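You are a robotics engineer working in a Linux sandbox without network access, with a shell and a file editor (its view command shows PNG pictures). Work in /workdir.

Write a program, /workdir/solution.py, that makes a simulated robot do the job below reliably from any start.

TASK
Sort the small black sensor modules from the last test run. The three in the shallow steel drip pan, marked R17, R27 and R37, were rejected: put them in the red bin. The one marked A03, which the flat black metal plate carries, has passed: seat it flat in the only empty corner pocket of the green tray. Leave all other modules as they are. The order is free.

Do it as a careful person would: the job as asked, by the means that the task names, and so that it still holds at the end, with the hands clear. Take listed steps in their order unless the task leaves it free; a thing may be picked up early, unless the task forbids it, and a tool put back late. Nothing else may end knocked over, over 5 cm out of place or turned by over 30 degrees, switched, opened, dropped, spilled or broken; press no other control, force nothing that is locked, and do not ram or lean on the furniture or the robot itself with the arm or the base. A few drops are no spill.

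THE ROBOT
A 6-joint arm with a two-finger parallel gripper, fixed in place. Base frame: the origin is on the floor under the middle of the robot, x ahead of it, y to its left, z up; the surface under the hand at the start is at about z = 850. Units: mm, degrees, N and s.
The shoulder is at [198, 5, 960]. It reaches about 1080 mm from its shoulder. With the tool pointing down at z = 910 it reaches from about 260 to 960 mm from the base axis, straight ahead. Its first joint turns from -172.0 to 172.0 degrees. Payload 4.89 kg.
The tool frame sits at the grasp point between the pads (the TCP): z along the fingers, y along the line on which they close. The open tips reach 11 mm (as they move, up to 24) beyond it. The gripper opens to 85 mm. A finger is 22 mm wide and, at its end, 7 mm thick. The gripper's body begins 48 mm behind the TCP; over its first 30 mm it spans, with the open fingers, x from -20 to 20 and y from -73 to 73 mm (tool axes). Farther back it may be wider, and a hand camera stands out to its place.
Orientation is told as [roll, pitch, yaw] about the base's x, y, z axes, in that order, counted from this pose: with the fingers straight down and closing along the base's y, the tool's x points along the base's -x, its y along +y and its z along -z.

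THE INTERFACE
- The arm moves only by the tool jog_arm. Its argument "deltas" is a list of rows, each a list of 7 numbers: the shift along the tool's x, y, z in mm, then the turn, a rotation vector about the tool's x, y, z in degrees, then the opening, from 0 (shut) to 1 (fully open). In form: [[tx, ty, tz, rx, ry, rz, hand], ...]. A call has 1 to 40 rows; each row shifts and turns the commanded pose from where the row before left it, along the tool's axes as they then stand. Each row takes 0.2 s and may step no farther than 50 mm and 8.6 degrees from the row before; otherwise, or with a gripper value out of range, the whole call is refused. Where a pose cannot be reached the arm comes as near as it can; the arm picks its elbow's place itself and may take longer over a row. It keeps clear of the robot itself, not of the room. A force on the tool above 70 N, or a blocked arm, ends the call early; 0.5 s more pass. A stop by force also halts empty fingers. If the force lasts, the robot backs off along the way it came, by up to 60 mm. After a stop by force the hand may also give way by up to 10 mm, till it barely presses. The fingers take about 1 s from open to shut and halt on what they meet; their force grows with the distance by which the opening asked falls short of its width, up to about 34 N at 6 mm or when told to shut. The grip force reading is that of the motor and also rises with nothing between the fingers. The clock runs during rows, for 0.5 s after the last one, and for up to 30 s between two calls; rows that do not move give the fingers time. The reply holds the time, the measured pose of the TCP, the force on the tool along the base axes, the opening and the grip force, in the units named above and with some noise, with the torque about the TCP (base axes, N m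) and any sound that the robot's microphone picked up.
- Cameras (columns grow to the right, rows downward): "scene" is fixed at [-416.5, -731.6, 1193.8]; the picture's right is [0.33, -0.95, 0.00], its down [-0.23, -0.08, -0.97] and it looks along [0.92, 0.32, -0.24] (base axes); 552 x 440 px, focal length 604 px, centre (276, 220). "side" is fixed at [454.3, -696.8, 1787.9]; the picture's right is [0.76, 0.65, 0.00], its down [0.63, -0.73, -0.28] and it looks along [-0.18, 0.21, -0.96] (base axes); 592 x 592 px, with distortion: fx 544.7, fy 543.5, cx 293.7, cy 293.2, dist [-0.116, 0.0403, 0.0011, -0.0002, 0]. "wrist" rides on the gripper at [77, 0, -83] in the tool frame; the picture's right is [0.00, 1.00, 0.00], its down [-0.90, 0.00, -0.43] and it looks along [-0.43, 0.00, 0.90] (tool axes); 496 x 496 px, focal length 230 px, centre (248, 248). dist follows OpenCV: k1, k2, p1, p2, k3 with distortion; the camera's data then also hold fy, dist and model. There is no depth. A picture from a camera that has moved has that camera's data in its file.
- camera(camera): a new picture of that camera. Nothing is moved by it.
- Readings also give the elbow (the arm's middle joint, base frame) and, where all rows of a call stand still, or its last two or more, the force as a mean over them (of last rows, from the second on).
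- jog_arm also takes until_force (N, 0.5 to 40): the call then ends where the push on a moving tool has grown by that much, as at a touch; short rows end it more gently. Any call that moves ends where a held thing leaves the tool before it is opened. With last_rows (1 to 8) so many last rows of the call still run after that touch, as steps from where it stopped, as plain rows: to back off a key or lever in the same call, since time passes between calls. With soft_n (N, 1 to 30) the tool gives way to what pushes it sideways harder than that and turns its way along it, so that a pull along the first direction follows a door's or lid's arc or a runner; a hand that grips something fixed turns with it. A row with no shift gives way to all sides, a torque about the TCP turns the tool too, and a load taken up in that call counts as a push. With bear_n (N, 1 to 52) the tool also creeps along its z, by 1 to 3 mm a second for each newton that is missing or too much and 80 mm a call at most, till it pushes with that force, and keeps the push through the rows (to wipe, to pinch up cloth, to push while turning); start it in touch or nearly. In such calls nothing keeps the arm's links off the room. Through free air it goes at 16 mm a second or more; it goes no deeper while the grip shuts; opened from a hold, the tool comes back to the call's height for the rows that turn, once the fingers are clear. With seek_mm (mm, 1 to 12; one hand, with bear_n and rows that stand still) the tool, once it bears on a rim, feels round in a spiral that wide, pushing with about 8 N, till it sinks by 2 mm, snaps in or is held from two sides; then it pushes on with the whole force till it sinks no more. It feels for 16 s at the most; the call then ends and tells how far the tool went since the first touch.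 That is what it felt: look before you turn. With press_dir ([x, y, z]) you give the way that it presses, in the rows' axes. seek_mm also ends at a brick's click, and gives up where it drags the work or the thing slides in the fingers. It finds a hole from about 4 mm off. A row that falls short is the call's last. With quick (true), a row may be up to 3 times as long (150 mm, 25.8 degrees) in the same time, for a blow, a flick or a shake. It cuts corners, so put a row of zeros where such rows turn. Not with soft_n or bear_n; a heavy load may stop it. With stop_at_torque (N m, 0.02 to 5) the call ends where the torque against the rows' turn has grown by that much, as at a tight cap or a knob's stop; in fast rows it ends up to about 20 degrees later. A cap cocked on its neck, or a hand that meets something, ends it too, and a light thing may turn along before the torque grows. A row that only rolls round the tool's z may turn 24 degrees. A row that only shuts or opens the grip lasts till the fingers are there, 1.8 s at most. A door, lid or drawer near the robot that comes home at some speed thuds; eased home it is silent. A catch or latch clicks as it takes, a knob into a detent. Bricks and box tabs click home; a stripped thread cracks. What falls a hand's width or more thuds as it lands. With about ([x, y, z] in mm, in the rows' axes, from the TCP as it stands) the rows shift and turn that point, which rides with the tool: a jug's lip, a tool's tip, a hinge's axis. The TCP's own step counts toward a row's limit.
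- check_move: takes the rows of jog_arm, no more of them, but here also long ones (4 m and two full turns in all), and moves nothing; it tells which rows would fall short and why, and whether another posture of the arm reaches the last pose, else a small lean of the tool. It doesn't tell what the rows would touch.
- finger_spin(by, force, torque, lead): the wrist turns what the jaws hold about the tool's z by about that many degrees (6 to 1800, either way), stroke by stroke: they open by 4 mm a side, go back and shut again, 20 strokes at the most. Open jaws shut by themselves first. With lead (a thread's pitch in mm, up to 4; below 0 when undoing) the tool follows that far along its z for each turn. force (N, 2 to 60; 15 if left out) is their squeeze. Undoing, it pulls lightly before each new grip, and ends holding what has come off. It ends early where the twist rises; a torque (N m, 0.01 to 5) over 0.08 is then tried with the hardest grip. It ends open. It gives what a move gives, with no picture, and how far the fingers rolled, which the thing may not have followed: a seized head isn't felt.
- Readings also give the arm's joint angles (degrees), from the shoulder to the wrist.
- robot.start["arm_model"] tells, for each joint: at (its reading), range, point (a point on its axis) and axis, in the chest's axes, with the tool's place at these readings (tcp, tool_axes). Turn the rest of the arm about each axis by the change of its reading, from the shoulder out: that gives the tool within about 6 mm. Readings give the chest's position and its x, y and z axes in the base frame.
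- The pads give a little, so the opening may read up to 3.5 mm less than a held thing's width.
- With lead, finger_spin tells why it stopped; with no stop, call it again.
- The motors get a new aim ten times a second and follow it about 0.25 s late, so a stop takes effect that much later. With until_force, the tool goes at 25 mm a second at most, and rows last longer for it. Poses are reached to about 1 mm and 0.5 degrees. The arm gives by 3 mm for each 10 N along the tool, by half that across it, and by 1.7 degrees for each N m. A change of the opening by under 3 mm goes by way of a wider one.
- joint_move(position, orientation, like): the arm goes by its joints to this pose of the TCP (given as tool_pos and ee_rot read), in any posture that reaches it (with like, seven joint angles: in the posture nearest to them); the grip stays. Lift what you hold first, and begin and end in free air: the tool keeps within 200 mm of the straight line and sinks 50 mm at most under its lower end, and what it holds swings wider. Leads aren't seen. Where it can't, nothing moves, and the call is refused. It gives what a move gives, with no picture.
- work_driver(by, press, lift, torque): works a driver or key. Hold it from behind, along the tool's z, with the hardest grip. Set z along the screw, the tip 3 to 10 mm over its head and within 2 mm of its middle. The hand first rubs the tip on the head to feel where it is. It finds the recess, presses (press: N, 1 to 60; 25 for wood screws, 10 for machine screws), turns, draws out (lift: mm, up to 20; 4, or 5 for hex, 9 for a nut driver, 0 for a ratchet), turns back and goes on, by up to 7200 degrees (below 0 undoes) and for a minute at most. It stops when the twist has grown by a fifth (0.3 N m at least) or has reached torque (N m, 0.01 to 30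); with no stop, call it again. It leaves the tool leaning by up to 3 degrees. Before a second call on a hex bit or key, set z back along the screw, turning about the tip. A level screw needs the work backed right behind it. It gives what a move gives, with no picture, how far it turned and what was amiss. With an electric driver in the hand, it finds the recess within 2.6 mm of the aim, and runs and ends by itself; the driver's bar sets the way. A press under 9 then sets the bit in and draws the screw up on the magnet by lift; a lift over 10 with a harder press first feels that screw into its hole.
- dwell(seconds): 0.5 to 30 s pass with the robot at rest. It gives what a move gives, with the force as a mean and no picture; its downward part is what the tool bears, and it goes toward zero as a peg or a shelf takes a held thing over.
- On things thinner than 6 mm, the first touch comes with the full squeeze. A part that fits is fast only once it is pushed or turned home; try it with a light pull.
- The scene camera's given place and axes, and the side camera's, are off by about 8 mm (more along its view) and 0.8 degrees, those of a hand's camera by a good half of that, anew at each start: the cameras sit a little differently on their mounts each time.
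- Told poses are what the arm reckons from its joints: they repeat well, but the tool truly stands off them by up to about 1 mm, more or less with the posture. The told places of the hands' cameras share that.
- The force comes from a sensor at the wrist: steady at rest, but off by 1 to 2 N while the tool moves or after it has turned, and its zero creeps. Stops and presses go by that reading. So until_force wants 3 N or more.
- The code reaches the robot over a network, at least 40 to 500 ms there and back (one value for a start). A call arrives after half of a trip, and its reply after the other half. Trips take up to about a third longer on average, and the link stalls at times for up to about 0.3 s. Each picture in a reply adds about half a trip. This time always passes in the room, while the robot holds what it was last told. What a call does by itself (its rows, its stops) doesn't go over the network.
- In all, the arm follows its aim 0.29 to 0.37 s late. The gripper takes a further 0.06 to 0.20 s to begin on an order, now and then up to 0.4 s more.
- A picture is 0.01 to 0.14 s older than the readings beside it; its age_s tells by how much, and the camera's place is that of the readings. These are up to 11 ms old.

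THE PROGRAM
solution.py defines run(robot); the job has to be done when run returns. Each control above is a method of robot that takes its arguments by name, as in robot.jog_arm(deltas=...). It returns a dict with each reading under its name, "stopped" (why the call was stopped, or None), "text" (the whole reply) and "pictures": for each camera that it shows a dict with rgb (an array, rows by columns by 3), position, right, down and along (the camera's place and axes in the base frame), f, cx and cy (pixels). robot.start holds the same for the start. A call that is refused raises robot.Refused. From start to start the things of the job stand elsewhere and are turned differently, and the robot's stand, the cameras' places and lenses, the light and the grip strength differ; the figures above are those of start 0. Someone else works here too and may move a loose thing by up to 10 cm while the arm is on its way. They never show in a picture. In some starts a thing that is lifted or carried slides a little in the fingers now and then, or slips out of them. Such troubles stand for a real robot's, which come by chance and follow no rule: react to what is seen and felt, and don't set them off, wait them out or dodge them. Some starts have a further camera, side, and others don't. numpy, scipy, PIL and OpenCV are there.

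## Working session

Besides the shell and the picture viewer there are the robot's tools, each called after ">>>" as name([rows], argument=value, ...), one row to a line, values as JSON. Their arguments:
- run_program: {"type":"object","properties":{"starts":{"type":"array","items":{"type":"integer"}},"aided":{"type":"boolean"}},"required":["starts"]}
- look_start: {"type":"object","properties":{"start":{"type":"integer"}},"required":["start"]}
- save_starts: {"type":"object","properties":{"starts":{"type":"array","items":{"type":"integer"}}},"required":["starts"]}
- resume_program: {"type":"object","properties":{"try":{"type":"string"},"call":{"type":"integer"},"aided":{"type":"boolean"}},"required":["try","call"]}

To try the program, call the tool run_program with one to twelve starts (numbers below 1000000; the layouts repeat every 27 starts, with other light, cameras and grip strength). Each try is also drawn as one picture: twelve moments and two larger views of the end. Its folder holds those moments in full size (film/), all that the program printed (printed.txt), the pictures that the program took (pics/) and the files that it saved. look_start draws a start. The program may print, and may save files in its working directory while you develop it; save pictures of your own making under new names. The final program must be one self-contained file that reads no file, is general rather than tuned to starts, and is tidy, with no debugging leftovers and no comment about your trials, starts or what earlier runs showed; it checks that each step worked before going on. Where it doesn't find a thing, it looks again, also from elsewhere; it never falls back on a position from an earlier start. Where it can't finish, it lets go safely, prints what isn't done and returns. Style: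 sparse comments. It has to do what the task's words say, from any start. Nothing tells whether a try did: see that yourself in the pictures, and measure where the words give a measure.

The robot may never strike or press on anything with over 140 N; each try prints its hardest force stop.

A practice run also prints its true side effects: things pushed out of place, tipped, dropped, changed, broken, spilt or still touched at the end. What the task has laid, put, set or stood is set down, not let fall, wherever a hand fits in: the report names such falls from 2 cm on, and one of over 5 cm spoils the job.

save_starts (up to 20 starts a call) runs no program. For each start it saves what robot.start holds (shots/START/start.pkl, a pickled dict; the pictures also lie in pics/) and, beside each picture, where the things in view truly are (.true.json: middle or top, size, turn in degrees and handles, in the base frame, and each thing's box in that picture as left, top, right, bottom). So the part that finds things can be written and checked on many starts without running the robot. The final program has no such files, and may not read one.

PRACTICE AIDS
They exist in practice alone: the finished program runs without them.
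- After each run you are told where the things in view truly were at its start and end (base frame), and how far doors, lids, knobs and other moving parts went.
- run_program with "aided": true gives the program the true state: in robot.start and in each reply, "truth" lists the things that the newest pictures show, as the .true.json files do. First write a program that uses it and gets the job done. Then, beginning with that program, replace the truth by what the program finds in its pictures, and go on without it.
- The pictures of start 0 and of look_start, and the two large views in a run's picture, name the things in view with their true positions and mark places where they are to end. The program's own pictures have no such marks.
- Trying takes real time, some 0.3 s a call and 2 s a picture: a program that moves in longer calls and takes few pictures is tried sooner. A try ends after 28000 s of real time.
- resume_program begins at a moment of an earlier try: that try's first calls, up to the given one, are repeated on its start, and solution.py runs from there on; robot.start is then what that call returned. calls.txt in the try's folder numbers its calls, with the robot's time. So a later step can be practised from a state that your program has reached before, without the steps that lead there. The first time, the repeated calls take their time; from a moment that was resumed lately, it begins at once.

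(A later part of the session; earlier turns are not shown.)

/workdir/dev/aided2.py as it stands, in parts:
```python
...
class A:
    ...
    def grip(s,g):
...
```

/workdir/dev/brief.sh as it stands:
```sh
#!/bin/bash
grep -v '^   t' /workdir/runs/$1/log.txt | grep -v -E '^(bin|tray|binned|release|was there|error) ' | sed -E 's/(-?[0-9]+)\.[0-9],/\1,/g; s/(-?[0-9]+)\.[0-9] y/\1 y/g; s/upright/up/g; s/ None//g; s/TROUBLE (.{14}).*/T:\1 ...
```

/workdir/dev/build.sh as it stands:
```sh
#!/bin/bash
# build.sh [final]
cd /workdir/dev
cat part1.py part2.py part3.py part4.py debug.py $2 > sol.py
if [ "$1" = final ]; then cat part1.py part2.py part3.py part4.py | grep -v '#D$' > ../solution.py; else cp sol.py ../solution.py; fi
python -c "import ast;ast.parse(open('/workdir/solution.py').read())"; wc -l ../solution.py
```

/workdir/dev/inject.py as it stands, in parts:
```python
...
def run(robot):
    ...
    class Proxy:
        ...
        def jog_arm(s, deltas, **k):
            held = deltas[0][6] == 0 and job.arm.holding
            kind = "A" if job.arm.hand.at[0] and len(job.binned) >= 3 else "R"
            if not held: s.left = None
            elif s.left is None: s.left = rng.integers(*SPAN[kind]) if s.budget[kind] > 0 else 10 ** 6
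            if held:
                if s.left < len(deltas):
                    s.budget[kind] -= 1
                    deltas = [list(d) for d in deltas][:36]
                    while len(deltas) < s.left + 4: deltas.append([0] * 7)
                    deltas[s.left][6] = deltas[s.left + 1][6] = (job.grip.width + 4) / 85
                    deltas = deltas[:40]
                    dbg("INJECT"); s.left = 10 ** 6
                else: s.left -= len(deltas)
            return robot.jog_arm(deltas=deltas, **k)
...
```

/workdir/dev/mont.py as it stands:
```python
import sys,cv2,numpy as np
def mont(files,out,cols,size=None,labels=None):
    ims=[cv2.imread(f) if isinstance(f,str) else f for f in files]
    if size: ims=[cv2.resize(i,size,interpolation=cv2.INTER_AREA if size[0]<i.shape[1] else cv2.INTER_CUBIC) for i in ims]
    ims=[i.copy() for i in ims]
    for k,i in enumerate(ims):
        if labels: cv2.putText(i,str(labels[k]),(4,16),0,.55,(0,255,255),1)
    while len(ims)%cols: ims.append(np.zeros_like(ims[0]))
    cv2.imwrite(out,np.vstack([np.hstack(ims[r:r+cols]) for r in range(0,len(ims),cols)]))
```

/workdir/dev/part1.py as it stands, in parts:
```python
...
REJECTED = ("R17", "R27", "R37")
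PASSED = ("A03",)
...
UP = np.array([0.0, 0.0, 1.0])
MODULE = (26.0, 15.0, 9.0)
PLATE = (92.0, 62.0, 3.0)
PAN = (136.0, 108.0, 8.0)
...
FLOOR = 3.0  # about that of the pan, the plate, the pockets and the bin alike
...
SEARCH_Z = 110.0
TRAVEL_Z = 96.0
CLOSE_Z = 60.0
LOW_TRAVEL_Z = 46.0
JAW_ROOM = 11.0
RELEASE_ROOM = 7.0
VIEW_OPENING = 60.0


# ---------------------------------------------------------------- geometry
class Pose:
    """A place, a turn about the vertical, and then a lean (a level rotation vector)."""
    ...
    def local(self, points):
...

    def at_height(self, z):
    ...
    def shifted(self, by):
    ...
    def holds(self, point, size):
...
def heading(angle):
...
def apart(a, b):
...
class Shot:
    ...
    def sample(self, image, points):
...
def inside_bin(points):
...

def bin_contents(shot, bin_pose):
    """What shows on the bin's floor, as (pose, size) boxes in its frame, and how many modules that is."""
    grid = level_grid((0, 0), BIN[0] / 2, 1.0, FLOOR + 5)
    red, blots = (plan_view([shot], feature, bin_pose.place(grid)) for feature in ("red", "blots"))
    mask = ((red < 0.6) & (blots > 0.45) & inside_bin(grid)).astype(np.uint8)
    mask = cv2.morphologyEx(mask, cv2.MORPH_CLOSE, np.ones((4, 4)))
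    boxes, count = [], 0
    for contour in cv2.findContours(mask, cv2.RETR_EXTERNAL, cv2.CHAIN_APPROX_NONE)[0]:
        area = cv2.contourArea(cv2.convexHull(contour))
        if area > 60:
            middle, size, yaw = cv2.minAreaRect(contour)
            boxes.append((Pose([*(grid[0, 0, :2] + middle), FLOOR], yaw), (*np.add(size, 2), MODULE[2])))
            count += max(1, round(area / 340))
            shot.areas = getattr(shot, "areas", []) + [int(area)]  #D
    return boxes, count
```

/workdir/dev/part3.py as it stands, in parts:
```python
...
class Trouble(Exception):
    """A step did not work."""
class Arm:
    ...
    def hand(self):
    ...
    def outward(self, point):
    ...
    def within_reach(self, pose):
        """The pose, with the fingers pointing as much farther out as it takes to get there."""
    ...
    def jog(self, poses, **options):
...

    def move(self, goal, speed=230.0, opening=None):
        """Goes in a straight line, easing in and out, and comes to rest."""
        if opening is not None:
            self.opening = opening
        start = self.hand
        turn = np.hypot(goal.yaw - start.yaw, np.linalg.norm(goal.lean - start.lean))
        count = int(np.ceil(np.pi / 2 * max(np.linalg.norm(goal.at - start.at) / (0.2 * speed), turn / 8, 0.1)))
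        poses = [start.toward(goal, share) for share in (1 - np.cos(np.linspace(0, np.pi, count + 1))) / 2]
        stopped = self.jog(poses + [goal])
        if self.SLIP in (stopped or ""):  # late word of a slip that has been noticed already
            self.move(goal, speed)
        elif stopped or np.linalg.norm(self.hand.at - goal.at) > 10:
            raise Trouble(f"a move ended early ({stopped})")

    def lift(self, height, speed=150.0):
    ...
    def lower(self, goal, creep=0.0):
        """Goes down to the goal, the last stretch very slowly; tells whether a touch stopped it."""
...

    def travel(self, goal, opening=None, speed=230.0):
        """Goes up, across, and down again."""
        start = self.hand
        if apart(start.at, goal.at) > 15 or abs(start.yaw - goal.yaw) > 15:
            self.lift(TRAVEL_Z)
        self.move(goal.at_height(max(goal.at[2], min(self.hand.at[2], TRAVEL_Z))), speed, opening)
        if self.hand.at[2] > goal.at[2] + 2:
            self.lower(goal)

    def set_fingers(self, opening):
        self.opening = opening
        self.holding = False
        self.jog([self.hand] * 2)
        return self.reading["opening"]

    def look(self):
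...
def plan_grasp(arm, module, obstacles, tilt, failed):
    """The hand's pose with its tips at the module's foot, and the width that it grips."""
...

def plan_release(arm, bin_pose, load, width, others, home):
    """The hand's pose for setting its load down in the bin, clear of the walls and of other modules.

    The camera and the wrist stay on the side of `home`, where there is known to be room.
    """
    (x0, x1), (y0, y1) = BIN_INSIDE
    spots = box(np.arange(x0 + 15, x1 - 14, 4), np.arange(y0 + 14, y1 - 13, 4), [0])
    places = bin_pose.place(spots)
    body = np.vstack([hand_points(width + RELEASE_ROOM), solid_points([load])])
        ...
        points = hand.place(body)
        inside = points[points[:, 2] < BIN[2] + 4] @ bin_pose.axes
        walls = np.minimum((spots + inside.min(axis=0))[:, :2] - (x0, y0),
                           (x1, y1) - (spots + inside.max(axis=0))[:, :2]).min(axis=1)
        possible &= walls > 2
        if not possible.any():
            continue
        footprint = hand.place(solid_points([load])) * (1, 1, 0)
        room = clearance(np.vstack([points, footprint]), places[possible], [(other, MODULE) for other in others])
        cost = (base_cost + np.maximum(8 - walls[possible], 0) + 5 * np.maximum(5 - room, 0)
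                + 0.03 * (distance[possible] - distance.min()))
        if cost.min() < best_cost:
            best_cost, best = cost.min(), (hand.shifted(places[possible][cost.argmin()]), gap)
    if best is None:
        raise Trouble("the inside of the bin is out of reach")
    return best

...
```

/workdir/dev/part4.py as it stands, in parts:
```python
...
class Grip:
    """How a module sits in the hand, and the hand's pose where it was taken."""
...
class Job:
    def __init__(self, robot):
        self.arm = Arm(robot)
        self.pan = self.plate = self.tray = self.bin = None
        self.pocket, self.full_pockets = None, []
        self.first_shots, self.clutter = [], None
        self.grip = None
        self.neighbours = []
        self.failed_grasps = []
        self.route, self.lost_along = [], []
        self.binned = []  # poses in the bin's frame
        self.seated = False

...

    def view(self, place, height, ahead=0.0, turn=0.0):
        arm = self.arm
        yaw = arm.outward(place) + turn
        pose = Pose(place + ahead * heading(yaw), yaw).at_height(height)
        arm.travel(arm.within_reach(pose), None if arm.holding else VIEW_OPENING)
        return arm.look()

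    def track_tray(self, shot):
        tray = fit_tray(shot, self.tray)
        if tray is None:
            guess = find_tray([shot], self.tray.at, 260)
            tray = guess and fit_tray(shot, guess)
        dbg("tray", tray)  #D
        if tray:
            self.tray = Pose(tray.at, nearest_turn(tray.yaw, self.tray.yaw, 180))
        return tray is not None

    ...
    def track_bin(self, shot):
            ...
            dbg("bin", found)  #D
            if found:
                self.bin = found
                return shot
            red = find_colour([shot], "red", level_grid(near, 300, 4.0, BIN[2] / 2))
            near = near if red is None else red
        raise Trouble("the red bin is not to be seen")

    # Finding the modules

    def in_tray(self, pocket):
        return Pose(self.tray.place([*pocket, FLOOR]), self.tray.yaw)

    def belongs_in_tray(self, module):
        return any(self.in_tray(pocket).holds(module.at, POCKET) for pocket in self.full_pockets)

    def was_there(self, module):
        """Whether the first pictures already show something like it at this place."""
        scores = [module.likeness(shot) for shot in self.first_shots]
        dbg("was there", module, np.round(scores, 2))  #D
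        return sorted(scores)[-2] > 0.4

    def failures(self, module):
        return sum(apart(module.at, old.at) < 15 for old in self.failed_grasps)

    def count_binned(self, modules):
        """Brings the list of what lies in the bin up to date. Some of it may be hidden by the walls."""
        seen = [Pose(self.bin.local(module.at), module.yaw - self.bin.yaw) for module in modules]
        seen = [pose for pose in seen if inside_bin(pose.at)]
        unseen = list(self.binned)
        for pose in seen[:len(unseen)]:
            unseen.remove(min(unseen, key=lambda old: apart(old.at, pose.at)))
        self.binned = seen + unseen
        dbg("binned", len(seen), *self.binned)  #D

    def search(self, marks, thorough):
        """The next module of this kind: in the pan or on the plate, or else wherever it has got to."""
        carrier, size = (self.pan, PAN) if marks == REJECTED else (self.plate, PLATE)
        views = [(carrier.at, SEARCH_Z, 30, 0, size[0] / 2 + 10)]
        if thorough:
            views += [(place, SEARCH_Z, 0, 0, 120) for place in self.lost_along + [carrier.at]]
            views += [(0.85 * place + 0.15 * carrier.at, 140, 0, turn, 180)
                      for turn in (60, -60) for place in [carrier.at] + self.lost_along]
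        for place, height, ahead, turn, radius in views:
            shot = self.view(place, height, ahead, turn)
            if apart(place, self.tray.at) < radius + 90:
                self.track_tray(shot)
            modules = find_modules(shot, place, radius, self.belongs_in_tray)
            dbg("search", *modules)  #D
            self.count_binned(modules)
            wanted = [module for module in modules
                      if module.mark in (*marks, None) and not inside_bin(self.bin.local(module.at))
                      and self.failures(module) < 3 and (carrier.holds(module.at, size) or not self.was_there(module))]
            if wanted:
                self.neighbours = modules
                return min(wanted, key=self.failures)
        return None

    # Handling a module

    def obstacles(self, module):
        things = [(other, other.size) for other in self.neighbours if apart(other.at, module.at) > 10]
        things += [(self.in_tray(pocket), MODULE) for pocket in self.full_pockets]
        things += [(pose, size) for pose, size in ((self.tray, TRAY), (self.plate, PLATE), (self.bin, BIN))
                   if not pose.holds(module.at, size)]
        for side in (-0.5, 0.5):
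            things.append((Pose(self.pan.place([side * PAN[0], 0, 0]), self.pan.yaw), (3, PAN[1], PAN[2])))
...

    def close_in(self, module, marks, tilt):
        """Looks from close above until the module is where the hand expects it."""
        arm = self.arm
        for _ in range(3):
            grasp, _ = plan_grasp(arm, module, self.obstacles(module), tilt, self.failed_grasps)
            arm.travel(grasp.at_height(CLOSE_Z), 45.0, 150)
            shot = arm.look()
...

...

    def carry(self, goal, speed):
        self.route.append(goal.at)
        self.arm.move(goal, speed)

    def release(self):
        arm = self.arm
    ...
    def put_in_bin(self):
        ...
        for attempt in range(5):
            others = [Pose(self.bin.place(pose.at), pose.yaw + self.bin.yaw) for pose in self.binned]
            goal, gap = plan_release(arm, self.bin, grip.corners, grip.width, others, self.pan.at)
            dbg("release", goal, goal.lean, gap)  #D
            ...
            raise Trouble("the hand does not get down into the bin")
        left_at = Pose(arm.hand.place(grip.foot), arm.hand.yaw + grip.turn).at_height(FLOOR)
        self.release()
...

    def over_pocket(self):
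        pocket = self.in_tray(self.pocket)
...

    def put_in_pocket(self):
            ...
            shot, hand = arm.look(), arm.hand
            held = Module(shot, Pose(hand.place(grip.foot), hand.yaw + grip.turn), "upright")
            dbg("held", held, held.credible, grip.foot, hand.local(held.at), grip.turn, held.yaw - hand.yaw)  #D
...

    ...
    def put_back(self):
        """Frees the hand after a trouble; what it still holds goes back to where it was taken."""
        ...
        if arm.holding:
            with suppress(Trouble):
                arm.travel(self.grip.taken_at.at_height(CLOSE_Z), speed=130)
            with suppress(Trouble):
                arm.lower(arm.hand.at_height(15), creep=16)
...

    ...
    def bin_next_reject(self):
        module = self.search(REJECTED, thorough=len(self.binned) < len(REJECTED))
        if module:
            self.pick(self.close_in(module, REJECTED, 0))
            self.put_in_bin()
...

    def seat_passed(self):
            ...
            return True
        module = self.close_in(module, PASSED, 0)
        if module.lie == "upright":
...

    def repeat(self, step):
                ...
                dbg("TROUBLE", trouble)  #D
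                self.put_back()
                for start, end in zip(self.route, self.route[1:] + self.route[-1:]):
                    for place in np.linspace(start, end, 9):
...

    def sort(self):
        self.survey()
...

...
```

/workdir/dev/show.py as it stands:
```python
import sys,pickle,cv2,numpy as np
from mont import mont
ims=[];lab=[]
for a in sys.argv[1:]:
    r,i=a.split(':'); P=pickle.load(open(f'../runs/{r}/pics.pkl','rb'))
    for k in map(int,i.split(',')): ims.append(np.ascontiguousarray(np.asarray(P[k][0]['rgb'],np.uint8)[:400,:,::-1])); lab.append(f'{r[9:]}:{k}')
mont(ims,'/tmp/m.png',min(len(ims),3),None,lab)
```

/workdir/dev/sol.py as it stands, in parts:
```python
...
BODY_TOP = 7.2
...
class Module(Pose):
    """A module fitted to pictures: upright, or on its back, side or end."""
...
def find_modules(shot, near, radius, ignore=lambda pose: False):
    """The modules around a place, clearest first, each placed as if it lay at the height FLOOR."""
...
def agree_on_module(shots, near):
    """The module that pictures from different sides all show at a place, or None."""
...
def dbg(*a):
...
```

View /tmp/m.png

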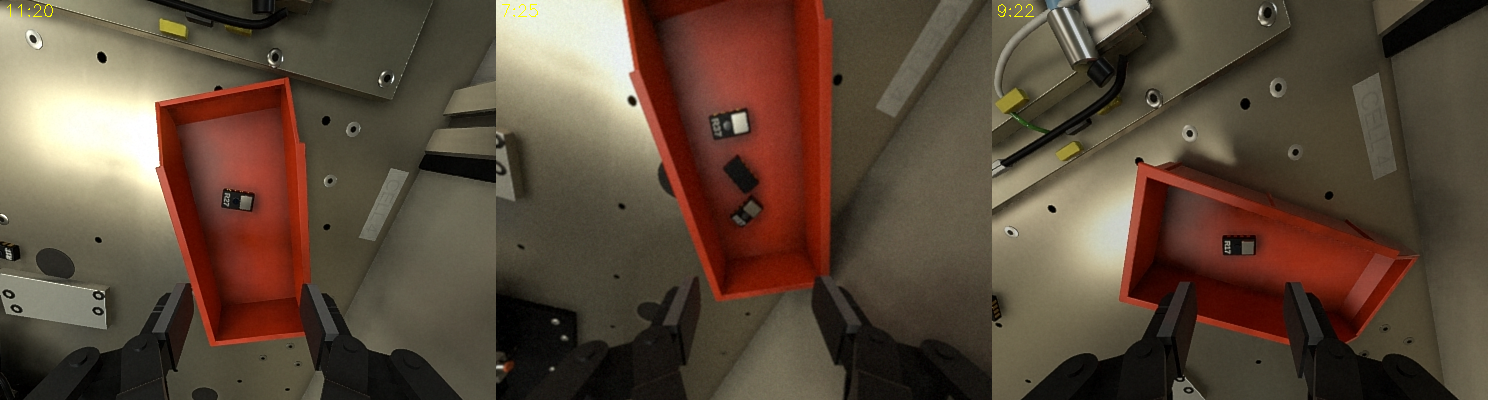

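```bash
cd /workdir/dev; python - <<'E'
s=open('part1.py').read()
s=s.replace('''(blots > 0.45)''','''(blots > 0.5)''')
s=s.replace('''        area = cv2.contourArea(cv2.convexHull(contour))
        if area > 60:
''','''        if cv2.contourArea(cv2.convexHull(contour)) > 72:
''').replace("round(area / 340)","round(cv2.contourArea(contour) / 290)").replace("[int(area)]","[int(cv2.contourArea(contour))]")
open('part1.py','w').write(s)

s=open('part3.py').read()
s=s.replace('''    def move(self, goal, speed=230.0, opening=None):''','''    def move(self, goal, speed=230.0, opening=None, **options):''')
s=s.replace('''self.jog(poses + [goal])''','''self.jog(poses + [goal], **options)''').replace('''            self.move(goal, speed)
''','''            self.move(goal, speed, **options)
''')
a=s.index('    def travel'); b=s.index('    def set_fingers')
s=s[:a]+'''    def travel(self, goal, opening=None, wary=False):
        """Goes up, across, and down again; if wary, slowly enough to stop at a light touch."""
        start = self.hand
        if apart(start.at, goal.at) > 15 or abs(start.yaw - goal.yaw) > 15:
            self.lift(TRAVEL_Z)
        across = goal.at_height(max(goal.at[2], min(self.hand.at[2], TRAVEL_Z)))
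        if wary:
            self.move(across, 40, opening, until_force=8)
        else:
            self.move(across, opening=opening)
        if self.hand.at[2] > goal.at[2] + 2:
            self.lower(goal)

'''+s[b:]
s=s.replace("[(other, MODULE) for other in others]","contents").replace("width, others, home","width, contents, home")
open('part3.py','w').write(s)

s=open('part4.py').read()
s=s.replace('''        self.binned = []  # poses in the bin's frame
''','''        self.contents, self.binned = [], 0
''')
a=s.index('    def view('); b=s.index('    def track_tray')
s=s[:a]+'''    def view(self, place, height, ahead=0.0, turn=0.0, wary=False):
        arm = self.arm
        yaw = arm.outward(place) + turn
        pose = Pose(place + ahead * heading(yaw), yaw).at_height(height)
        arm.travel(arm.within_reach(pose), None if arm.holding else VIEW_OPENING, wary)
        return arm.look()

'''+s[b:]
s=s.replace('''    # Finding the modules
''','''    def take_stock(self, shot):
        self.track_bin(shot)
        self.contents, count = bin_contents(shot, self.bin)
        dbg("stock", count, getattr(shot, "areas", []))  #D
        return count

    def inspect_bin(self):
        """Looks straight down into the bin, with the hand on the side of the tray."""
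        left = heading(self.arm.outward(self.bin.at) + 90)
        shot = self.view(self.bin.at, SEARCH_Z, 70, np.copysign(90, (self.tray.at - self.bin.at) @ left))
        self.binned = max(self.binned, self.take_stock(shot))
        return shot

    # Finding the modules
''')
a=s.index('    def was_there'); b=s.index('    # Handling a module')
s=s[:a]+'''    def was_there(self, module):
        """Whether the first pictures already show something dark along this line of sight."""
        ray = module.place(BODY_TOP * UP) + np.arange(-8, 36, 3)[:, None] * module.sight
        blots = np.ma.masked_invalid([shot.sample(shot.blots, ray) for shot in self.first_shots])
        return np.ma.median(blots, axis=0).filled(0).max() > 0.42

    def failures(self, module):
        return sum(apart(module.at, old.at) < 15 for old in self.failed_grasps)

    def search_views(self, carrier, size, thorough):
        """Pictures, each with the place and the radius to be searched in it."""
        yield self.view(carrier.at, SEARCH_Z, 30), carrier.at, size[0] / 2 + 15
        places = [0.88 * place + 0.12 * carrier.at for place in self.lost_along]
        for place in places:
            yield self.view(place, SEARCH_Z), place, 120
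        if thorough:
            for turn, place in itertools.product((0, 60, -60), [carrier.at] + places):
                yield self.view(place, 140, 0, turn), place, 180
            yield self.inspect_bin(), self.bin.at, 200

    def examine(self, doubtful):
        """Looks from two more sides at something whose mark does not show."""
        self.failed_grasps.append(doubtful)
        module = agree_on_module([self.view(doubtful.at, TRAVEL_Z, 0, turn, True) for turn in (-40, 40)], doubtful.at)
        dbg("examine", module)  #D
        if module:
            self.failed_grasps.pop()
        return module

    def search(self, marks, thorough):
        """The next module of this kind: in the pan or on the plate, or else wherever it has got to."""
        carrier, size = (self.pan, PAN) if marks == REJECTED else (self.plate, PLATE)

        def wanted(module):
            return (module.mark in (*marks, None) and not inside_bin(self.bin.local(module.at))
                    and self.failures(module) < 4 and (carrier.holds(module.at, size) or not self.was_there(module)))

        for shot, place, radius in self.search_views(carrier, size, thorough):
            if apart(place, self.tray.at) < radius + 60:
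                self.track_tray(shot)
            self.neighbours = find_modules(shot, place, radius, self.belongs_in_tray)
            dbg("search", *filter(wanted, self.neighbours), "+%d" % sum(not wanted(m) for m in self.neighbours))  #D
            for module in sorted(filter(wanted, self.neighbours), key=self.failures):
                module = module if module.mark else self.examine(module)
                if module and wanted(module):
                    return module
        return None

'''+s[b:]
a=s.index('    def close_in'); b=s.index('    def carry')
s=s[:a]+'''    def close_in(self, module, marks):
        """Looks from close above until the module is where the hand expects it."""
        arm = self.arm
        astray = not (self.pan.holds(module.at, PAN) or self.plate.holds(module.at, PLATE))
        grasp, _ = plan_grasp(arm, module, self.obstacles(module), 0, self.failed_grasps)
        self.failed_grasps.append(Pose(module.at, grasp.yaw))
        arm.travel(grasp.at_height(CLOSE_Z), NARROW_OPENING, astray)
        shot = arm.look()
        seen = Module([shot], module, module.lie)
        dbg("close", seen)  #D
        there = seen.credible and seen.mark in (*marks, None) if seen.lie == "upright" else seen.contrast > 0.4
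        if not there or apart(seen.at, module.at) > 6:
            raise Trouble("a module is no longer where it was seen")
        self.failed_grasps.pop()
        return seen if seen.lie == "upright" else module

    def pick(self, module, tilt=0, spare=1.0):
        """Feels for what the module lies on, and grips with the fingertips `spare` above that."""
        arm = self.arm
        grasp, width = plan_grasp(arm, module, self.obstacles(module), tilt, self.failed_grasps)
        self.failed_grasps.append(Pose(module.at, grasp.yaw))
        self.route = [module.at]
        arm.travel(grasp.at_height(CLOSE_Z), width + JAW_ROOM)
        arm.lower(grasp.shifted(-8 * UP), creep=12)
        ground = arm.tip_height
        if ground > module.at[2] + 20:
            raise Trouble("something is in the way of the fingers")
        arm.move(arm.hand.shifted((spare if ground < FLOOR + 2 else 0.7) * UP))
        opening = arm.set_fingers(0)
        dbg("grip", grasp, "ground", ground, "tips", arm.tip_height, "opening", opening)  #D
        if opening < 5 or abs(opening - width) > (3 if module.lie == "upright" else 9):
            arm.set_fingers(width + JAW_ROOM)
            raise Trouble("the fingers missed the module")
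        arm.holding = True
        placed = module.shifted((min(ground, FLOOR + 2) - module.at[2]) * module.sight)
        self.grip = Grip(arm.hand, placed if module.lie == "upright" else module, module.size, opening)
        arm.lift(LOW_TRAVEL_Z, 60)
        self.failed_grasps.pop()

'''+s[b:]
s=s.replace('''        self.route.append(goal.at)
        self.arm.move(goal, speed)
''','''        self.arm.move(goal, speed)
        self.route.append(goal.at)
''')
s=s.replace('''            others = [Pose(self.bin.place(pose.at), pose.yaw + self.bin.yaw) for pose in self.binned]
''','''            contents = [(Pose(self.bin.place(pose.at), pose.yaw + self.bin.yaw), size) for pose, size in self.contents]
''').replace("grip.width, others, self.pan.at","grip.width, contents, self.pan.at")
a=s.index('        left_at = Pose('); b=s.index('    def over_pocket')
s=s[:a]+'''        left_at = arm.hand.place(grip.foot)
        self.release()
        self.check_binned(left_at)

    def check_binned(self, left_at):
        expected = self.binned + 1
        self.arm.set_fingers(NARROW_OPENING)
        if self.take_stock(self.arm.look()) < expected:
            self.inspect_bin()
        if not any(pose.holds(self.bin.local(left_at), np.add(size, 60)) for pose, size in self.contents):
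            raise Trouble("the module does not show in the bin")
        self.binned = max(self.binned, expected)

'''+s[b:]
s=s.replace("held = Module(shot,","held = Module([shot],")
s=s.replace("len(self.binned)","self.binned").replace("self.close_in(module, REJECTED, 0)","self.close_in(module, REJECTED)").replace("self.close_in(module, PASSED, 0)","self.close_in(module, PASSED)")
a=s.index('                self.put_back()\n                for start'); b=s.index('    def sort')
s=s[:a]+'''                self.recover()

    def recover(self):
        route = self.route + [self.arm.hand.at]
        for start, end in zip(route, route[1:]):
            for place in np.linspace(start, end, 9):
                if all(apart(place, old) > 70 for old in self.lost_along):
                    self.lost_along.insert(0, place)
        self.put_back()
        if self.route and apart(route[-1], self.bin.at) < 200:
            self.inspect_bin()

'''+s[b:]
s=s.replace('''                self.recover()
''','''                with suppress(Trouble):
                    self.recover()
''')
open('part4.py','w').write(s)
s=open('part1.py').read()
s=s.replace('''VIEW_OPENING = 60.0
''','''VIEW_OPENING = 60.0
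NARROW_OPENING = 45.0
''')
open('part1.py','w').write(s)
s=open('inject.py').read()
s=s.replace('''"A" if job.arm.hand.at[0] and len(job.binned) >= 3 else "R"''','''"A" if "seat_passed" in [f.function for f in __import__("inspect").stack(0)] else "R"''')
open('inject.py','w').write(s)
E
./build.sh; python -W ignore t12.py | grep -v resid; ./build.sh dev inject.py
```

```text
1290 ../solution.py
013_start11 11 [186] [228] [196,176] [156,193] [218,203] [227,205] [167,194] [280,225] [163,198] [332,194] [160,200]
013_start12 3 [183,220] [195,211] [199,228,191]
013_start3 7 [] [] [86] [86] [195,109] [81,158] [70,94,127]
013_start5 16 [253] [509] [466] [519,262] [490,219] !46:0/3[] [532,274] [482,219] [510,272] [480,216] [523,275] [512,219] [516,269] [502,216]
013_start7 4 [240] [250,100] [311,106,275] !26:2/3[373,100]
013_start9 6 [] [199] [190] [197,321] [186,69] [182,196,251]
1329 ../solution.py
```

>>> run_program(starts=[5,11,7,21,22,1], aided=true)

```text
start 5: the program ran to its end; ended at 1035 s after 387 calls; force stops 0; side effects: none; picture: runs/014_start5/film.png
truly, at the start (base frame, mm): rejected sensor module middle [438.0, -410.0, 858.0], turned -135.0 degrees; red reject bin middle [947.0, -443.0, 875.0], turned 118.0 degrees; rejected sensor module middle [417.0, -445.0, 858.0], turned -135.0 degrees; rejected sensor module middle [375.0, -460.0, 858.0], turned -135.0 degrees; sensor module middle [255.0, -566.0, 857.0], turned -135.0 degrees; green tray front left pocket top [341.0, -703.0, 853.0], turned -135.0 degrees; steel drip pan middle [410.0, -438.0, 854.0], turned -135.0 degrees; black shim plate middle [255.0, -566.0, 851.0], turned -135.0 degrees
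truly, at the end (base frame, mm): rejected sensor module middle [914.0, -533.0, 854.0], turned -160.0 degrees; red reject bin middle [947.0, -443.0, 875.0], turned 118.0 degrees; rejected sensor module middle [945.0, -448.0, 857.0], turned -83.0 degrees; rejected sensor module middle [981.0, -467.0, 857.0], turned 165.0 degrees; sensor module middle [343.0, -702.0, 857.0], turned -136.0 degrees; green tray front left pocket top [342.0, -702.0, 853.0], turned -135.0 degrees; sensor module middle [373.0, -784.0, 857.0], turned -135.0 degrees; sensor module middle [398.0, -759.0, 857.0], turned -135.0 degrees; green module tray middle [332.0, -769.0, 854.0], turned -135.0 degrees; sensor module middle [347.0, -809.0, 857.0], turned -135.0 degrees; sensor module middle [321.0, -835.0, 857.0], turned -135.0 degrees; sensor module middle [266.0, -778.0, 857.0], turned -135.0 degrees; antistatic dust brush middle [382.0, -856.0, 854.0], turned -123.0 degrees; hex key middle [417.0, -643.0, 852.0], turned -115.0 degrees; foam swab middle [488.0, -662.0, 854.0], turned -120.0 degrees; sensor module middle [246.0, -855.0, 857.0], turned -135.0 degrees
truly, parts that move: left station flow knob turns from 0 (shut) to 270 (open) degrees: 0 at the start, 0 to 0 on the way, 0 at the end; left station pusher slides from 0 (shut) to 24 (open) mm: 0 at the start, 0 to 0 on the way, 0 at the end; top drawer slides from 0 (shut) to 380 (open) mm: 0 at the start, 0 to 0 on the way, 0 at the end; middle drawer slides from 0 (shut) to 380 (open) mm: 0 at the start, 0 to 0 on the way, 0 at the end; left station micrometer knob turns from 0 (shut) to 4320 (open) degrees: 0 at the start, 0 to 0 on the way, 0 at the end
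Trying again: the fingers missed the module.
Trying again: the fingers missed the module.
Trying again: the fingers missed the module.
Trying again: the fingers missed the module.
Trying again: a move ended early (stopped in row 22: the force on the tool changed by as much as was asked; the commanded pose now lies on the row's line, as far along as the tool got).
Not done: only 2 of the rejected modules are known to be in the red bin.
clock 1034.9 pics 145

start 11: the program ran to its end; ended at 553 s after 257 calls; force stops 0; side effects: none; picture: runs/014_start11/film.png
truly, at the start (base frame, mm): rejected sensor module middle [332.0, -445.0, 858.0], turned -135.0 degrees; red reject bin middle [755.0, -443.0, 875.0], turned 156.0 degrees; rejected sensor module middle [311.0, -481.0, 858.0], turned -135.0 degrees; rejected sensor module middle [269.0, -495.0, 858.0], turned -135.0 degrees; sensor module middle [149.0, -601.0, 857.0], turned -135.0 degrees; green tray front left pocket top [235.0, -738.0, 853.0], turned -135.0 degrees; sensor module middle [35.0, -938.0, 857.0], turned -135.0 degrees; sensor module middle [60.0, -913.0, 857.0], turned -135.0 degrees; red main switch middle [3.0, -1010.0, 905.0], turned to 90.0 degrees (shut 0.0, open 90.0); sensor module middle [86.0, -888.0, 857.0], turned -135.0 degrees; sensor module middle [111.0, -862.0, 857.0], turned -135.0 degrees; blue air valve middle [-41.0, -1054.0, 905.0], turned to 90.0 degrees (shut 0.0, open 90.0); sensor module middle [63.0, -967.0, 857.0], turned -135.0 degrees; sensor module middle [89.0, -941.0, 857.0], turned -135.0 degrees; sensor module middle [114.0, -916.0, 857.0], turned -135.0 degrees; black module tray middle [101.0, -928.0, 854.0], turned -135.0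 degrees
truly, at the end (base frame, mm): rejected sensor module middle [771.0, -449.0, 857.0], turned -41.0 degrees; red reject bin middle [755.0, -443.0, 875.0], turned 156.0 degrees; rejected sensor module middle [739.0, -436.0, 857.0], turned -41.0 degrees; rejected sensor module middle [804.0, -463.0, 857.0], turned -41.0 degrees; sensor module middle [237.0, -740.0, 857.0], turned -135.0 degrees; green tray front left pocket top [235.0, -738.0, 853.0], turned -135.0 degrees; sensor module middle [266.0, -820.0, 857.0], turned -135.0 degrees; sensor module middle [291.0, -795.0, 857.0], turned -135.0 degrees; green module tray middle [225.0, -805.0, 854.0], turned -135.0 degrees; sensor module middle [240.0, -846.0, 857.0], turned -135.0 degrees; sensor module middle [215.0, -871.0, 857.0], turned -135.0 degrees; sensor module middle [159.0, -815.0, 857.0], turned -135.0 degrees; antistatic dust brush middle [276.0, -891.0, 854.0], turned -123.0 degrees; hex key middle [311.0, -679.0, 852.0], turned -115.0 degrees; sensor module middle [139.0, -890.0, 857.0], turned -135.0 degrees; sensor module middle [168.0, -918.0, 857.0], turned -135.0 degrees
truly, parts that move: red main switch turns from 0 (shut) to 90 (open) degrees: 90 at the start, 90 to 90 on the way, 90 at the end; blue air valve turns from 0 (shut) to 90 (open) degrees: 90 at the start, 90 to 90 on the way, 90 at the end; left station flow knob turns from 0 (shut) to 270 (open) degrees: 0 at the start, 0 to 0 on the way, 0 at the end; top drawer slides from 0 (shut) to 380 (open) mm: 0 at the start, 0 to 0 on the way, 0 at the end; middle drawer slides from 0 (shut) to 380 (open) mm: 0 at the start, 0 to 0 on the way, 0 at the end; left station pusher slides from 0 (shut) to 24 (open) mm: 0 at the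 start, 0 to 0 on the way, 0 at the end
Trying again: a module is no longer where it was seen.
Done: the rejected modules are in the red bin and A03 is seated in the green tray.
clock 552.8 pics 73

start 7: the program ran to its end; ended at 514 s after 225 calls; force stops 0; side effects: none; picture: runs/014_start7/film.png
truly, at the start (base frame, mm): rejected sensor module middle [368.0, -339.0, 858.0], turned -135.0 degrees; red reject bin middle [856.0, -348.0, 875.0], turned 168.0 degrees; rejected sensor module middle [347.0, -375.0, 858.0], turned -135.0 degrees; rejected sensor module middle [304.0, -389.0, 858.0], turned -135.0 degrees; sensor module middle [184.0, -495.0, 857.0], turned -135.0 degrees; green tray front left pocket top [270.0, -632.0, 853.0], turned -135.0 degrees; steel drip pan middle [339.0, -368.0, 854.0], turned -135.0 degrees; black shim plate middle [184.0, -495.0, 851.0], turned -135.0 degrees; hex key middle [347.0, -573.0, 852.0], turned -115.0 degrees; foam swab middle [417.0, -591.0, 854.0], turned -120.0 degrees; sensor module middle [327.0, -689.0, 857.0], turned -135.0 degrees; top drawer middle [488.0, -281.0, 706.0], slid to 0.0 (shut 0.0, open 380.0)
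truly, at the end (base frame, mm): rejected sensor module middle [809.0, -355.0, 857.0], turned -26.0 degrees; red reject bin middle [856.0, -348.0, 875.0], turned 168.0 degrees; rejected sensor module middle [885.0, -348.0, 866.0], turned -36.0 degrees; rejected sensor module middle [846.0, -341.0, 857.0], turned -26.0 degrees; sensor module middle [272.0, -634.0, 857.0], turned -135.0 degrees; green tray front left pocket top [271.0, -632.0, 853.0], turned -135.0 degrees; sensor module middle [301.0, -714.0, 857.0], turned -135.0 degrees; sensor module middle [327.0, -688.0, 857.0], turned -135.0 degrees; green module tray middle [261.0, -698.0, 854.0], turned -135.0 degrees; sensor module middle [276.0, -739.0, 857.0], turned -135.0 degrees; sensor module middle [250.0, -765.0, 857.0], turned -135.0 degrees; sensor module middle [194.0, -708.0, 857.0], turned -135.0 degrees; antistatic dust brush middle [311.0, -785.0, 854.0], turned -123.0 degrees; hex key middle [347.0, -573.0, 852.0], turned -115.0 degrees; sensor module middle [175.0, -784.0, 857.0], turned -135.0 degrees; foam swab middle [417.0, -591.0, 854.0], turned -120.0 degrees
truly, parts that move: top drawer slides from 0 (shut) to 380 (open) mm: 0 at the start, 0 to 0 on the way, 0 at the end; left station flow knob turns from 0 (shut) to 270 (open) degrees: 0 at the start, 0 to 0 on the way, 0 at the end; left station pusher slides from 0 (shut) to 24 (open) mm: 0 at the start, 0 to 0 on the way, 0 at the end; middle drawer slides from 0 (shut) to 380 (open) mm: 0 at the start, 0 to 0 on the way, 0 at the end
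Trying again: A03 does not lie flat in its pocket.
Done: the rejected modules are in the red bin and A03 is seated in the green tray.
clock 513.6 pics 65

start 21: the program ran to its end; ended at 292 s after 133 calls; force stops 0; side effects: none; picture: runs/014_start21/film.png
truly, at the start (base frame, mm): rejected sensor module middle [403.0, -445.0, 858.0], turned -135.0 degrees; red reject bin middle [851.0, -522.0, 875.0], turned -177.0 degrees; rejected sensor module middle [382.0, -481.0, 858.0], turned -135.0 degrees; rejected sensor module middle [340.0, -495.0, 858.0], turned -135.0 degrees; sensor module middle [219.0, -601.0, 857.0], turned -135.0 degrees; green tray front left pocket top [306.0, -738.0, 853.0], turned -135.0 degrees; steel drip pan middle [375.0, -474.0, 854.0], turned -135.0 degrees; black shim plate middle [219.0, -601.0, 851.0], turned -135.0 degrees; hex key middle [382.0, -679.0, 852.0], turned -115.0 degrees; foam swab middle [453.0, -697.0, 854.0], turned -120.0 degrees
truly, at the end (base frame, mm): rejected sensor module middle [846.0, -531.0, 857.0], turned -148.0 degrees; red reject bin middle [851.0, -522.0, 875.0], turned -177.0 degrees; rejected sensor module middle [798.0, -539.0, 857.0], turned -169.0 degrees; rejected sensor module middle [873.0, -517.0, 857.0], turned -65.0 degrees; sensor module middle [306.0, -738.0, 857.0], turned -135.0 degrees; green tray front left pocket top [306.0, -738.0, 853.0], turned -135.0 degrees; sensor module middle [337.0, -820.0, 857.0], turned -135.0 degrees; sensor module middle [362.0, -795.0, 857.0], turned -135.0 degrees; green module tray middle [296.0, -805.0, 854.0], turned -135.0 degrees; sensor module middle [311.0, -846.0, 857.0], turned -135.0 degrees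; sensor module middle [286.0, -871.0, 857.0], turned -135.0 degrees; sensor module middle [229.0, -815.0, 857.0], turned -135.0 degrees; antistatic dust brush middle [347.0, -891.0, 854.0], turned -123.0 degrees; hex key middle [382.0, -679.0, 852.0], turned -115.0 degrees; sensor module middle [210.0, -890.0, 857.0], turned -135.0 degrees; sensor module middle [238.0, -918.0, 857.0], turned -135.0 degrees
truly, parts that move: top drawer slides from 0 (shut) to 380 (open) mm: 0 at the start, 0 to 0 on the way, 0 at the end; left station flow knob turns from 0 (shut) to 270 (open) degrees: 0 at the start, 0 to 0 on the way, 0 at the end; left station pusher slides from 0 (shut) to 24 (open) mm: 0 at the start, 0 to 0 on the way, 0 at the end; left station micrometer knob turns from 0 (shut) to 4320 (open) degrees: 0 at the start, 0 to 0 on the way, 0 at the end; middle drawer slides from 0 (shut) to 380 (open) mm: 0 at the start, 0 to 0 on the way, 0 at the end
Trying again: a module is no longer where it was seen.
Done: the rejected modules are in the red bin and A03 is seated in the green tray.
clock 292.0 pics 37

start 22: the program ran to its end; ended at 525 s after 249 calls; force stops 0; side effects: none; picture: runs/014_start22/film.png
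truly, at the start (base frame, mm): rejected sensor module middle [403.0, -375.0, 858.0], turned -135.0 degrees; red reject bin middle [851.0, -436.0, 875.0], turned 72.0 degrees; rejected sensor module middle [382.0, -410.0, 858.0], turned -135.0 degrees; rejected sensor module middle [339.0, -424.0, 858.0], turned -135.0 degrees; sensor module middle [219.0, -530.0, 857.0], turned -135.0 degrees; green tray front left pocket top [306.0, -668.0, 853.0], turned -135.0 degrees; black shim plate middle [219.0, -530.0, 851.0], turned -135.0 degrees; steel drip pan middle [375.0, -403.0, 854.0], turned -135.0 degrees; hex key middle [382.0, -608.0, 852.0], turned -115.0 degrees; foam swab middle [453.0, -627.0, 854.0], turned -120.0 degrees; sensor module middle [229.0, -744.0, 857.0], turned -135.0 degrees; green module tray middle [296.0, -734.0, 854.0], turned -135.0 degrees; sensor module middle [362.0, -724.0, 857.0], turned -135.0 degrees; sensor module middle [337.0, -749.0, 857.0], turned -135.0 degrees; sensor module middle [311.0, -775.0, 857.0], turned -135.0 degrees
truly, at the end (base frame, mm): rejected sensor module middle [864.0, -443.0, 857.0], turned -156.0 degrees; red reject bin middle [851.0, -436.0, 875.0], turned 72.0 degrees; rejected sensor module middle [846.0, -476.0, 857.0], turned -95.0 degrees; rejected sensor module middle [873.0, -408.0, 857.0], turned 85.0 degrees; sensor module middle [305.0, -670.0, 857.0], turned -135.0 degrees; green tray front left pocket top [306.0, -668.0, 853.0], turned -135.0 degrees; sensor module middle [336.0, -750.0, 857.0], turned -135.0 degrees; sensor module middle [362.0, -725.0, 857.0], turned -135.0 degrees; green module tray middle [296.0, -735.0, 854.0], turned -135.0 degrees; sensor module middle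 [311.0, -776.0, 857.0], turned -135.0 degrees; sensor module middle [286.0, -802.0, 857.0], turned -135.0 degrees; sensor module middle [229.0, -746.0, 857.0], turned -135.0 degrees; antistatic dust brush middle [347.0, -820.0, 854.0], turned -123.0 degrees; hex key middle [382.0, -608.0, 852.0], turned -115.0 degrees; sensor module middle [210.0, -819.0, 857.0], turned -135.0 degrees; foam swab middle [453.0, -627.0, 854.0], turned -120.0 degrees
truly, parts that move: left station flow knob turns from 0 (shut) to 270 (open) degrees: 0 at the start, 0 to 0 on the way, 0 at the end; left station pusher slides from 0 (shut) to 24 (open) mm: 0 at the start, 0 to 0 on the way, 0 at the end; left station micrometer knob turns from 0 (shut) to 4320 (open) degrees: 0 at the start, 0 to 0 on the way, 0 at the end
Trying again: a module is no longer where it was seen.
Done: the rejected modules are in the red bin and A03 is seated in the green tray.
clock 525.4 pics 78

start 1: the program ran to its end; ended at 329 s after 168 calls; force stops 0; side effects: none; picture: runs/014_start1/film.png
truly, at the start (base frame, mm): rejected sensor module middle [403.0, -375.0, 858.0], turned -135.0 degrees; red reject bin middle [625.0, -642.0, 875.0], turned 81.0 degrees; rejected sensor module middle [382.0, -410.0, 858.0], turned -135.0 degrees; rejected sensor module middle [339.0, -424.0, 858.0], turned -135.0 degrees; sensor module middle [219.0, -530.0, 857.0], turned -135.0 degrees; green tray front left pocket top [306.0, -668.0, 853.0], turned -135.0 degrees; black shim plate middle [219.0, -530.0, 851.0], turned -135.0 degrees; steel drip pan middle [375.0, -403.0, 854.0], turned -135.0 degrees; hex key middle [382.0, -608.0, 852.0], turned -115.0 degrees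; sensor module middle [229.0, -744.0, 857.0], turned -135.0 degrees
truly, at the end (base frame, mm): rejected sensor module middle [626.0, -653.0, 857.0], turned -118.0 degrees; red reject bin middle [625.0, -642.0, 875.0], turned 81.0 degrees; rejected sensor module middle [628.0, -620.0, 857.0], turned -118.0 degrees; rejected sensor module middle [618.0, -689.0, 857.0], turned -119.0 degrees; sensor module middle [309.0, -668.0, 857.0], turned -135.0 degrees; green tray front left pocket top [307.0, -667.0, 853.0], turned -135.0 degrees; sensor module middle [337.0, -749.0, 857.0], turned -135.0 degrees; sensor module middle [362.0, -724.0, 857.0], turned -135.0 degrees; green module tray middle [296.0, -733.0, 854.0], turned -135.0 degrees; sensor module middle [311.0, -775.0, 857.0], turned -135.0 degrees; sensor module middle [286.0, -800.0, 857.0], turned -135.0 degrees; sensor module middle [230.0, -743.0, 857.0], turned -135.0 degrees; antistatic dust brush middle [347.0, -820.0, 854.0], turned -123.0 degrees; hex key middle [382.0, -608.0, 852.0], turned -115.0 degrees; foam swab middle [453.0, -627.0, 854.0], turned -120.0 degrees; sensor module middle [210.0, -819.0, 857.0], turned -135.0 degrees
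truly, parts that move: left station flow knob turns from 0 (shut) to 270 (open) degrees: 0 at the start, 0 to 0 on the way, 0 at the end; left station micrometer knob turns from 0 (shut) to 4320 (open) degrees: 0 at the start, 0 to 0 on the way, 0 at the end; left station pusher slides from 0 (shut) to 24 (open) mm: 0 at the start, 0 to 0 on the way, 0 at the end; right station flow knob turns from 0 (shut) to 270 (open) degrees: 0 at the start, 0 to 0 on the way, 0 at the end
Done: the rejected modules are in the red bin and A03 is seated in the green tray.
clock 329.5 pics 47
```

```bash
cd /workdir/dev; ./brief.sh 014_start5 | grep -B1 -E 'T:(a mo|the fin)' | grep -v '^--' | cut -c1-200; echo; ./brief.sh 014_start7 | grep -B3 -A6 'T:A03' | cut -c1-200; for s in 1 11 22; do grep -E '^(held|seat)' ../runs/014_start$s/log.txt | tail -4; done; k=$(./brief.sh 014_start5 | grep -E 'T:(the fin)' | awk '{print $1}' | head -3 | paste -sd,); python show.py 014_start5:$k
```

```text
 19 [(889, -513, 4, -175, 180), (648, -531, 4, -118, 0)];examine <back 887,-511 y275 q0.98>z0
 20 [(889, -513, 4, -175, 180), (648, -531, 4, -118, 0)];close <back 887,-511 y277 q0.99>z0;grip (879,-505,22 y-84.8) ground -1.81 tips 4.37 op 0.00;T:the fingers mi
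 26 [(899, -513, 4, -180, 180), (648, -531, 4, -118, 0)];examine <back 897,-511 y91 q0.93>z0
 27 [(899, -513, 4, -180, 180), (648, -531, 4, -118, 0)];close <back 897,-511 y90 q0.89>z0;grip (883,-506,19 y1.1) ground -1.38 tips 2.21 op 0.00;T:the fingers mi
 33 [(901, -524, 4, -171, 180), (648, -531, 4, -118, 0)];examine <back 899,-521 y279 q0.98>z0
 34 [(901, -524, 4, -171, 180), (648, -531, 4, -118, 0)];close <back 900,-521 y280 q0.99>z0;grip (891,-522,23 y-81.1) ground -1.84 tips 4.55 op 0.00;T:the fingers mi
 40 [(911, -522, 4, -171, 180), (648, -531, 4, -118, 0)];examine <back 910,-520 y100 q0.97>z0
 41 [(911, -522, 4, -171, 180), (648, -531, 4, -118, 0)];close <back 909,-520 y97 q0.96>z0;grip (899,-514,20 y9.6) ground -1.83 tips 4.15 op 0.00;T:the fingers mi
 80 [(914, -533, 4, -160, 180)];search +1
 81 [(914, -533, 4, -160, 180)];search <back 911,-530 y109 q0.89> +0;T:a move ended e

 52 [(268, -627, 10, -136, 11)];close <up A03 270,-627 y314 q0.49>;grip (270,-627,27 y-45.7) ground 7.60 tips 7.90 op 15.20
 53 [(269, -632, 23, -134, 11)];heldz19 True [-1.32, 0.17, -27.43] [-0.66, 0.23, -27.43] 359.93 358.77;seat tips 7.91
 54 [(270, -631, 10, -135, 9)];seated? <up A03 270,-632 y315 q0.74> [-0.08, 0.82, 0.0] -1.55
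 55 [(270, -631, 10, -135, 9)];seated? <up A03 269,-630 y315 q0.03> [1.21, -0.13, 0.0] -1.02;T:A03 does not l
 56 [(270, -631, 10, -135, 9)];search +0
 57 [(270, -631, 10, -135, 9)];search <up 270,-631 y315 q0.68> +0
 58 [(270, -631, 10, -135, 9)]
 59 [(270, -631, 10, -135, 9)];examine <up A03 270,-631 y315 q0.67>
 60 [(270, -631, 10, -135, 9)];close <up A03 271,-631 y315 q0.46>;grip (271,-631,27 y-44.8) ground 7.17 tips 7.67 op 15.20
 61 [(271, -631, 20, -135, 1)];heldz18 True [-0.87, -0.18, -27.22] [-3.11, 0.42, -27.23] 360.22 360.07
held <upright None 307.1,-667.9 y312 q0.30>z19 False [-0.68, 0.28, -27.24] [-0.82, 0.26, -27.24] 359.96 357.61
seat tips 7.80
seated? <upright A03 309.0,-667.8 y315 q0.41> [-1.51, -0.74, 0.0] -0.72
seated? <upright A03 308.6,-667.6 y315 q0.05> [-1.86, -0.68, 0.0] -0.42
held <upright A03 236.7,-738.6 y315 q0.02>z19 True [7.72, 0.16, -27.3] [7.77, 0.28, -27.3] 359.98 359.70
seat tips 7.24
seated? <upright A03 237.4,-740.3 y313 q0.70> [-1.45, 0.52, 0.0] -0.58
seated? <upright A03 237.6,-739.9 y315 q0.57> [-2.17, -0.1, 0.0] -0.13
held <upright A03 307.2,-669.3 y315 q0.41>z19 True [-0.85, -0.41, -26.51] [-1.04, 1.0, -26.51] 450.13 450.08
seat tips 7.61
seated? <upright A03 305.2,-670.0 y316 q0.71> [0.23, 1.96, 0.0] -0.38
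seated? <upright A03 305.2,-670.1 y316 q0.67> [-0.2, 2.18, 0.0] -0.26
```

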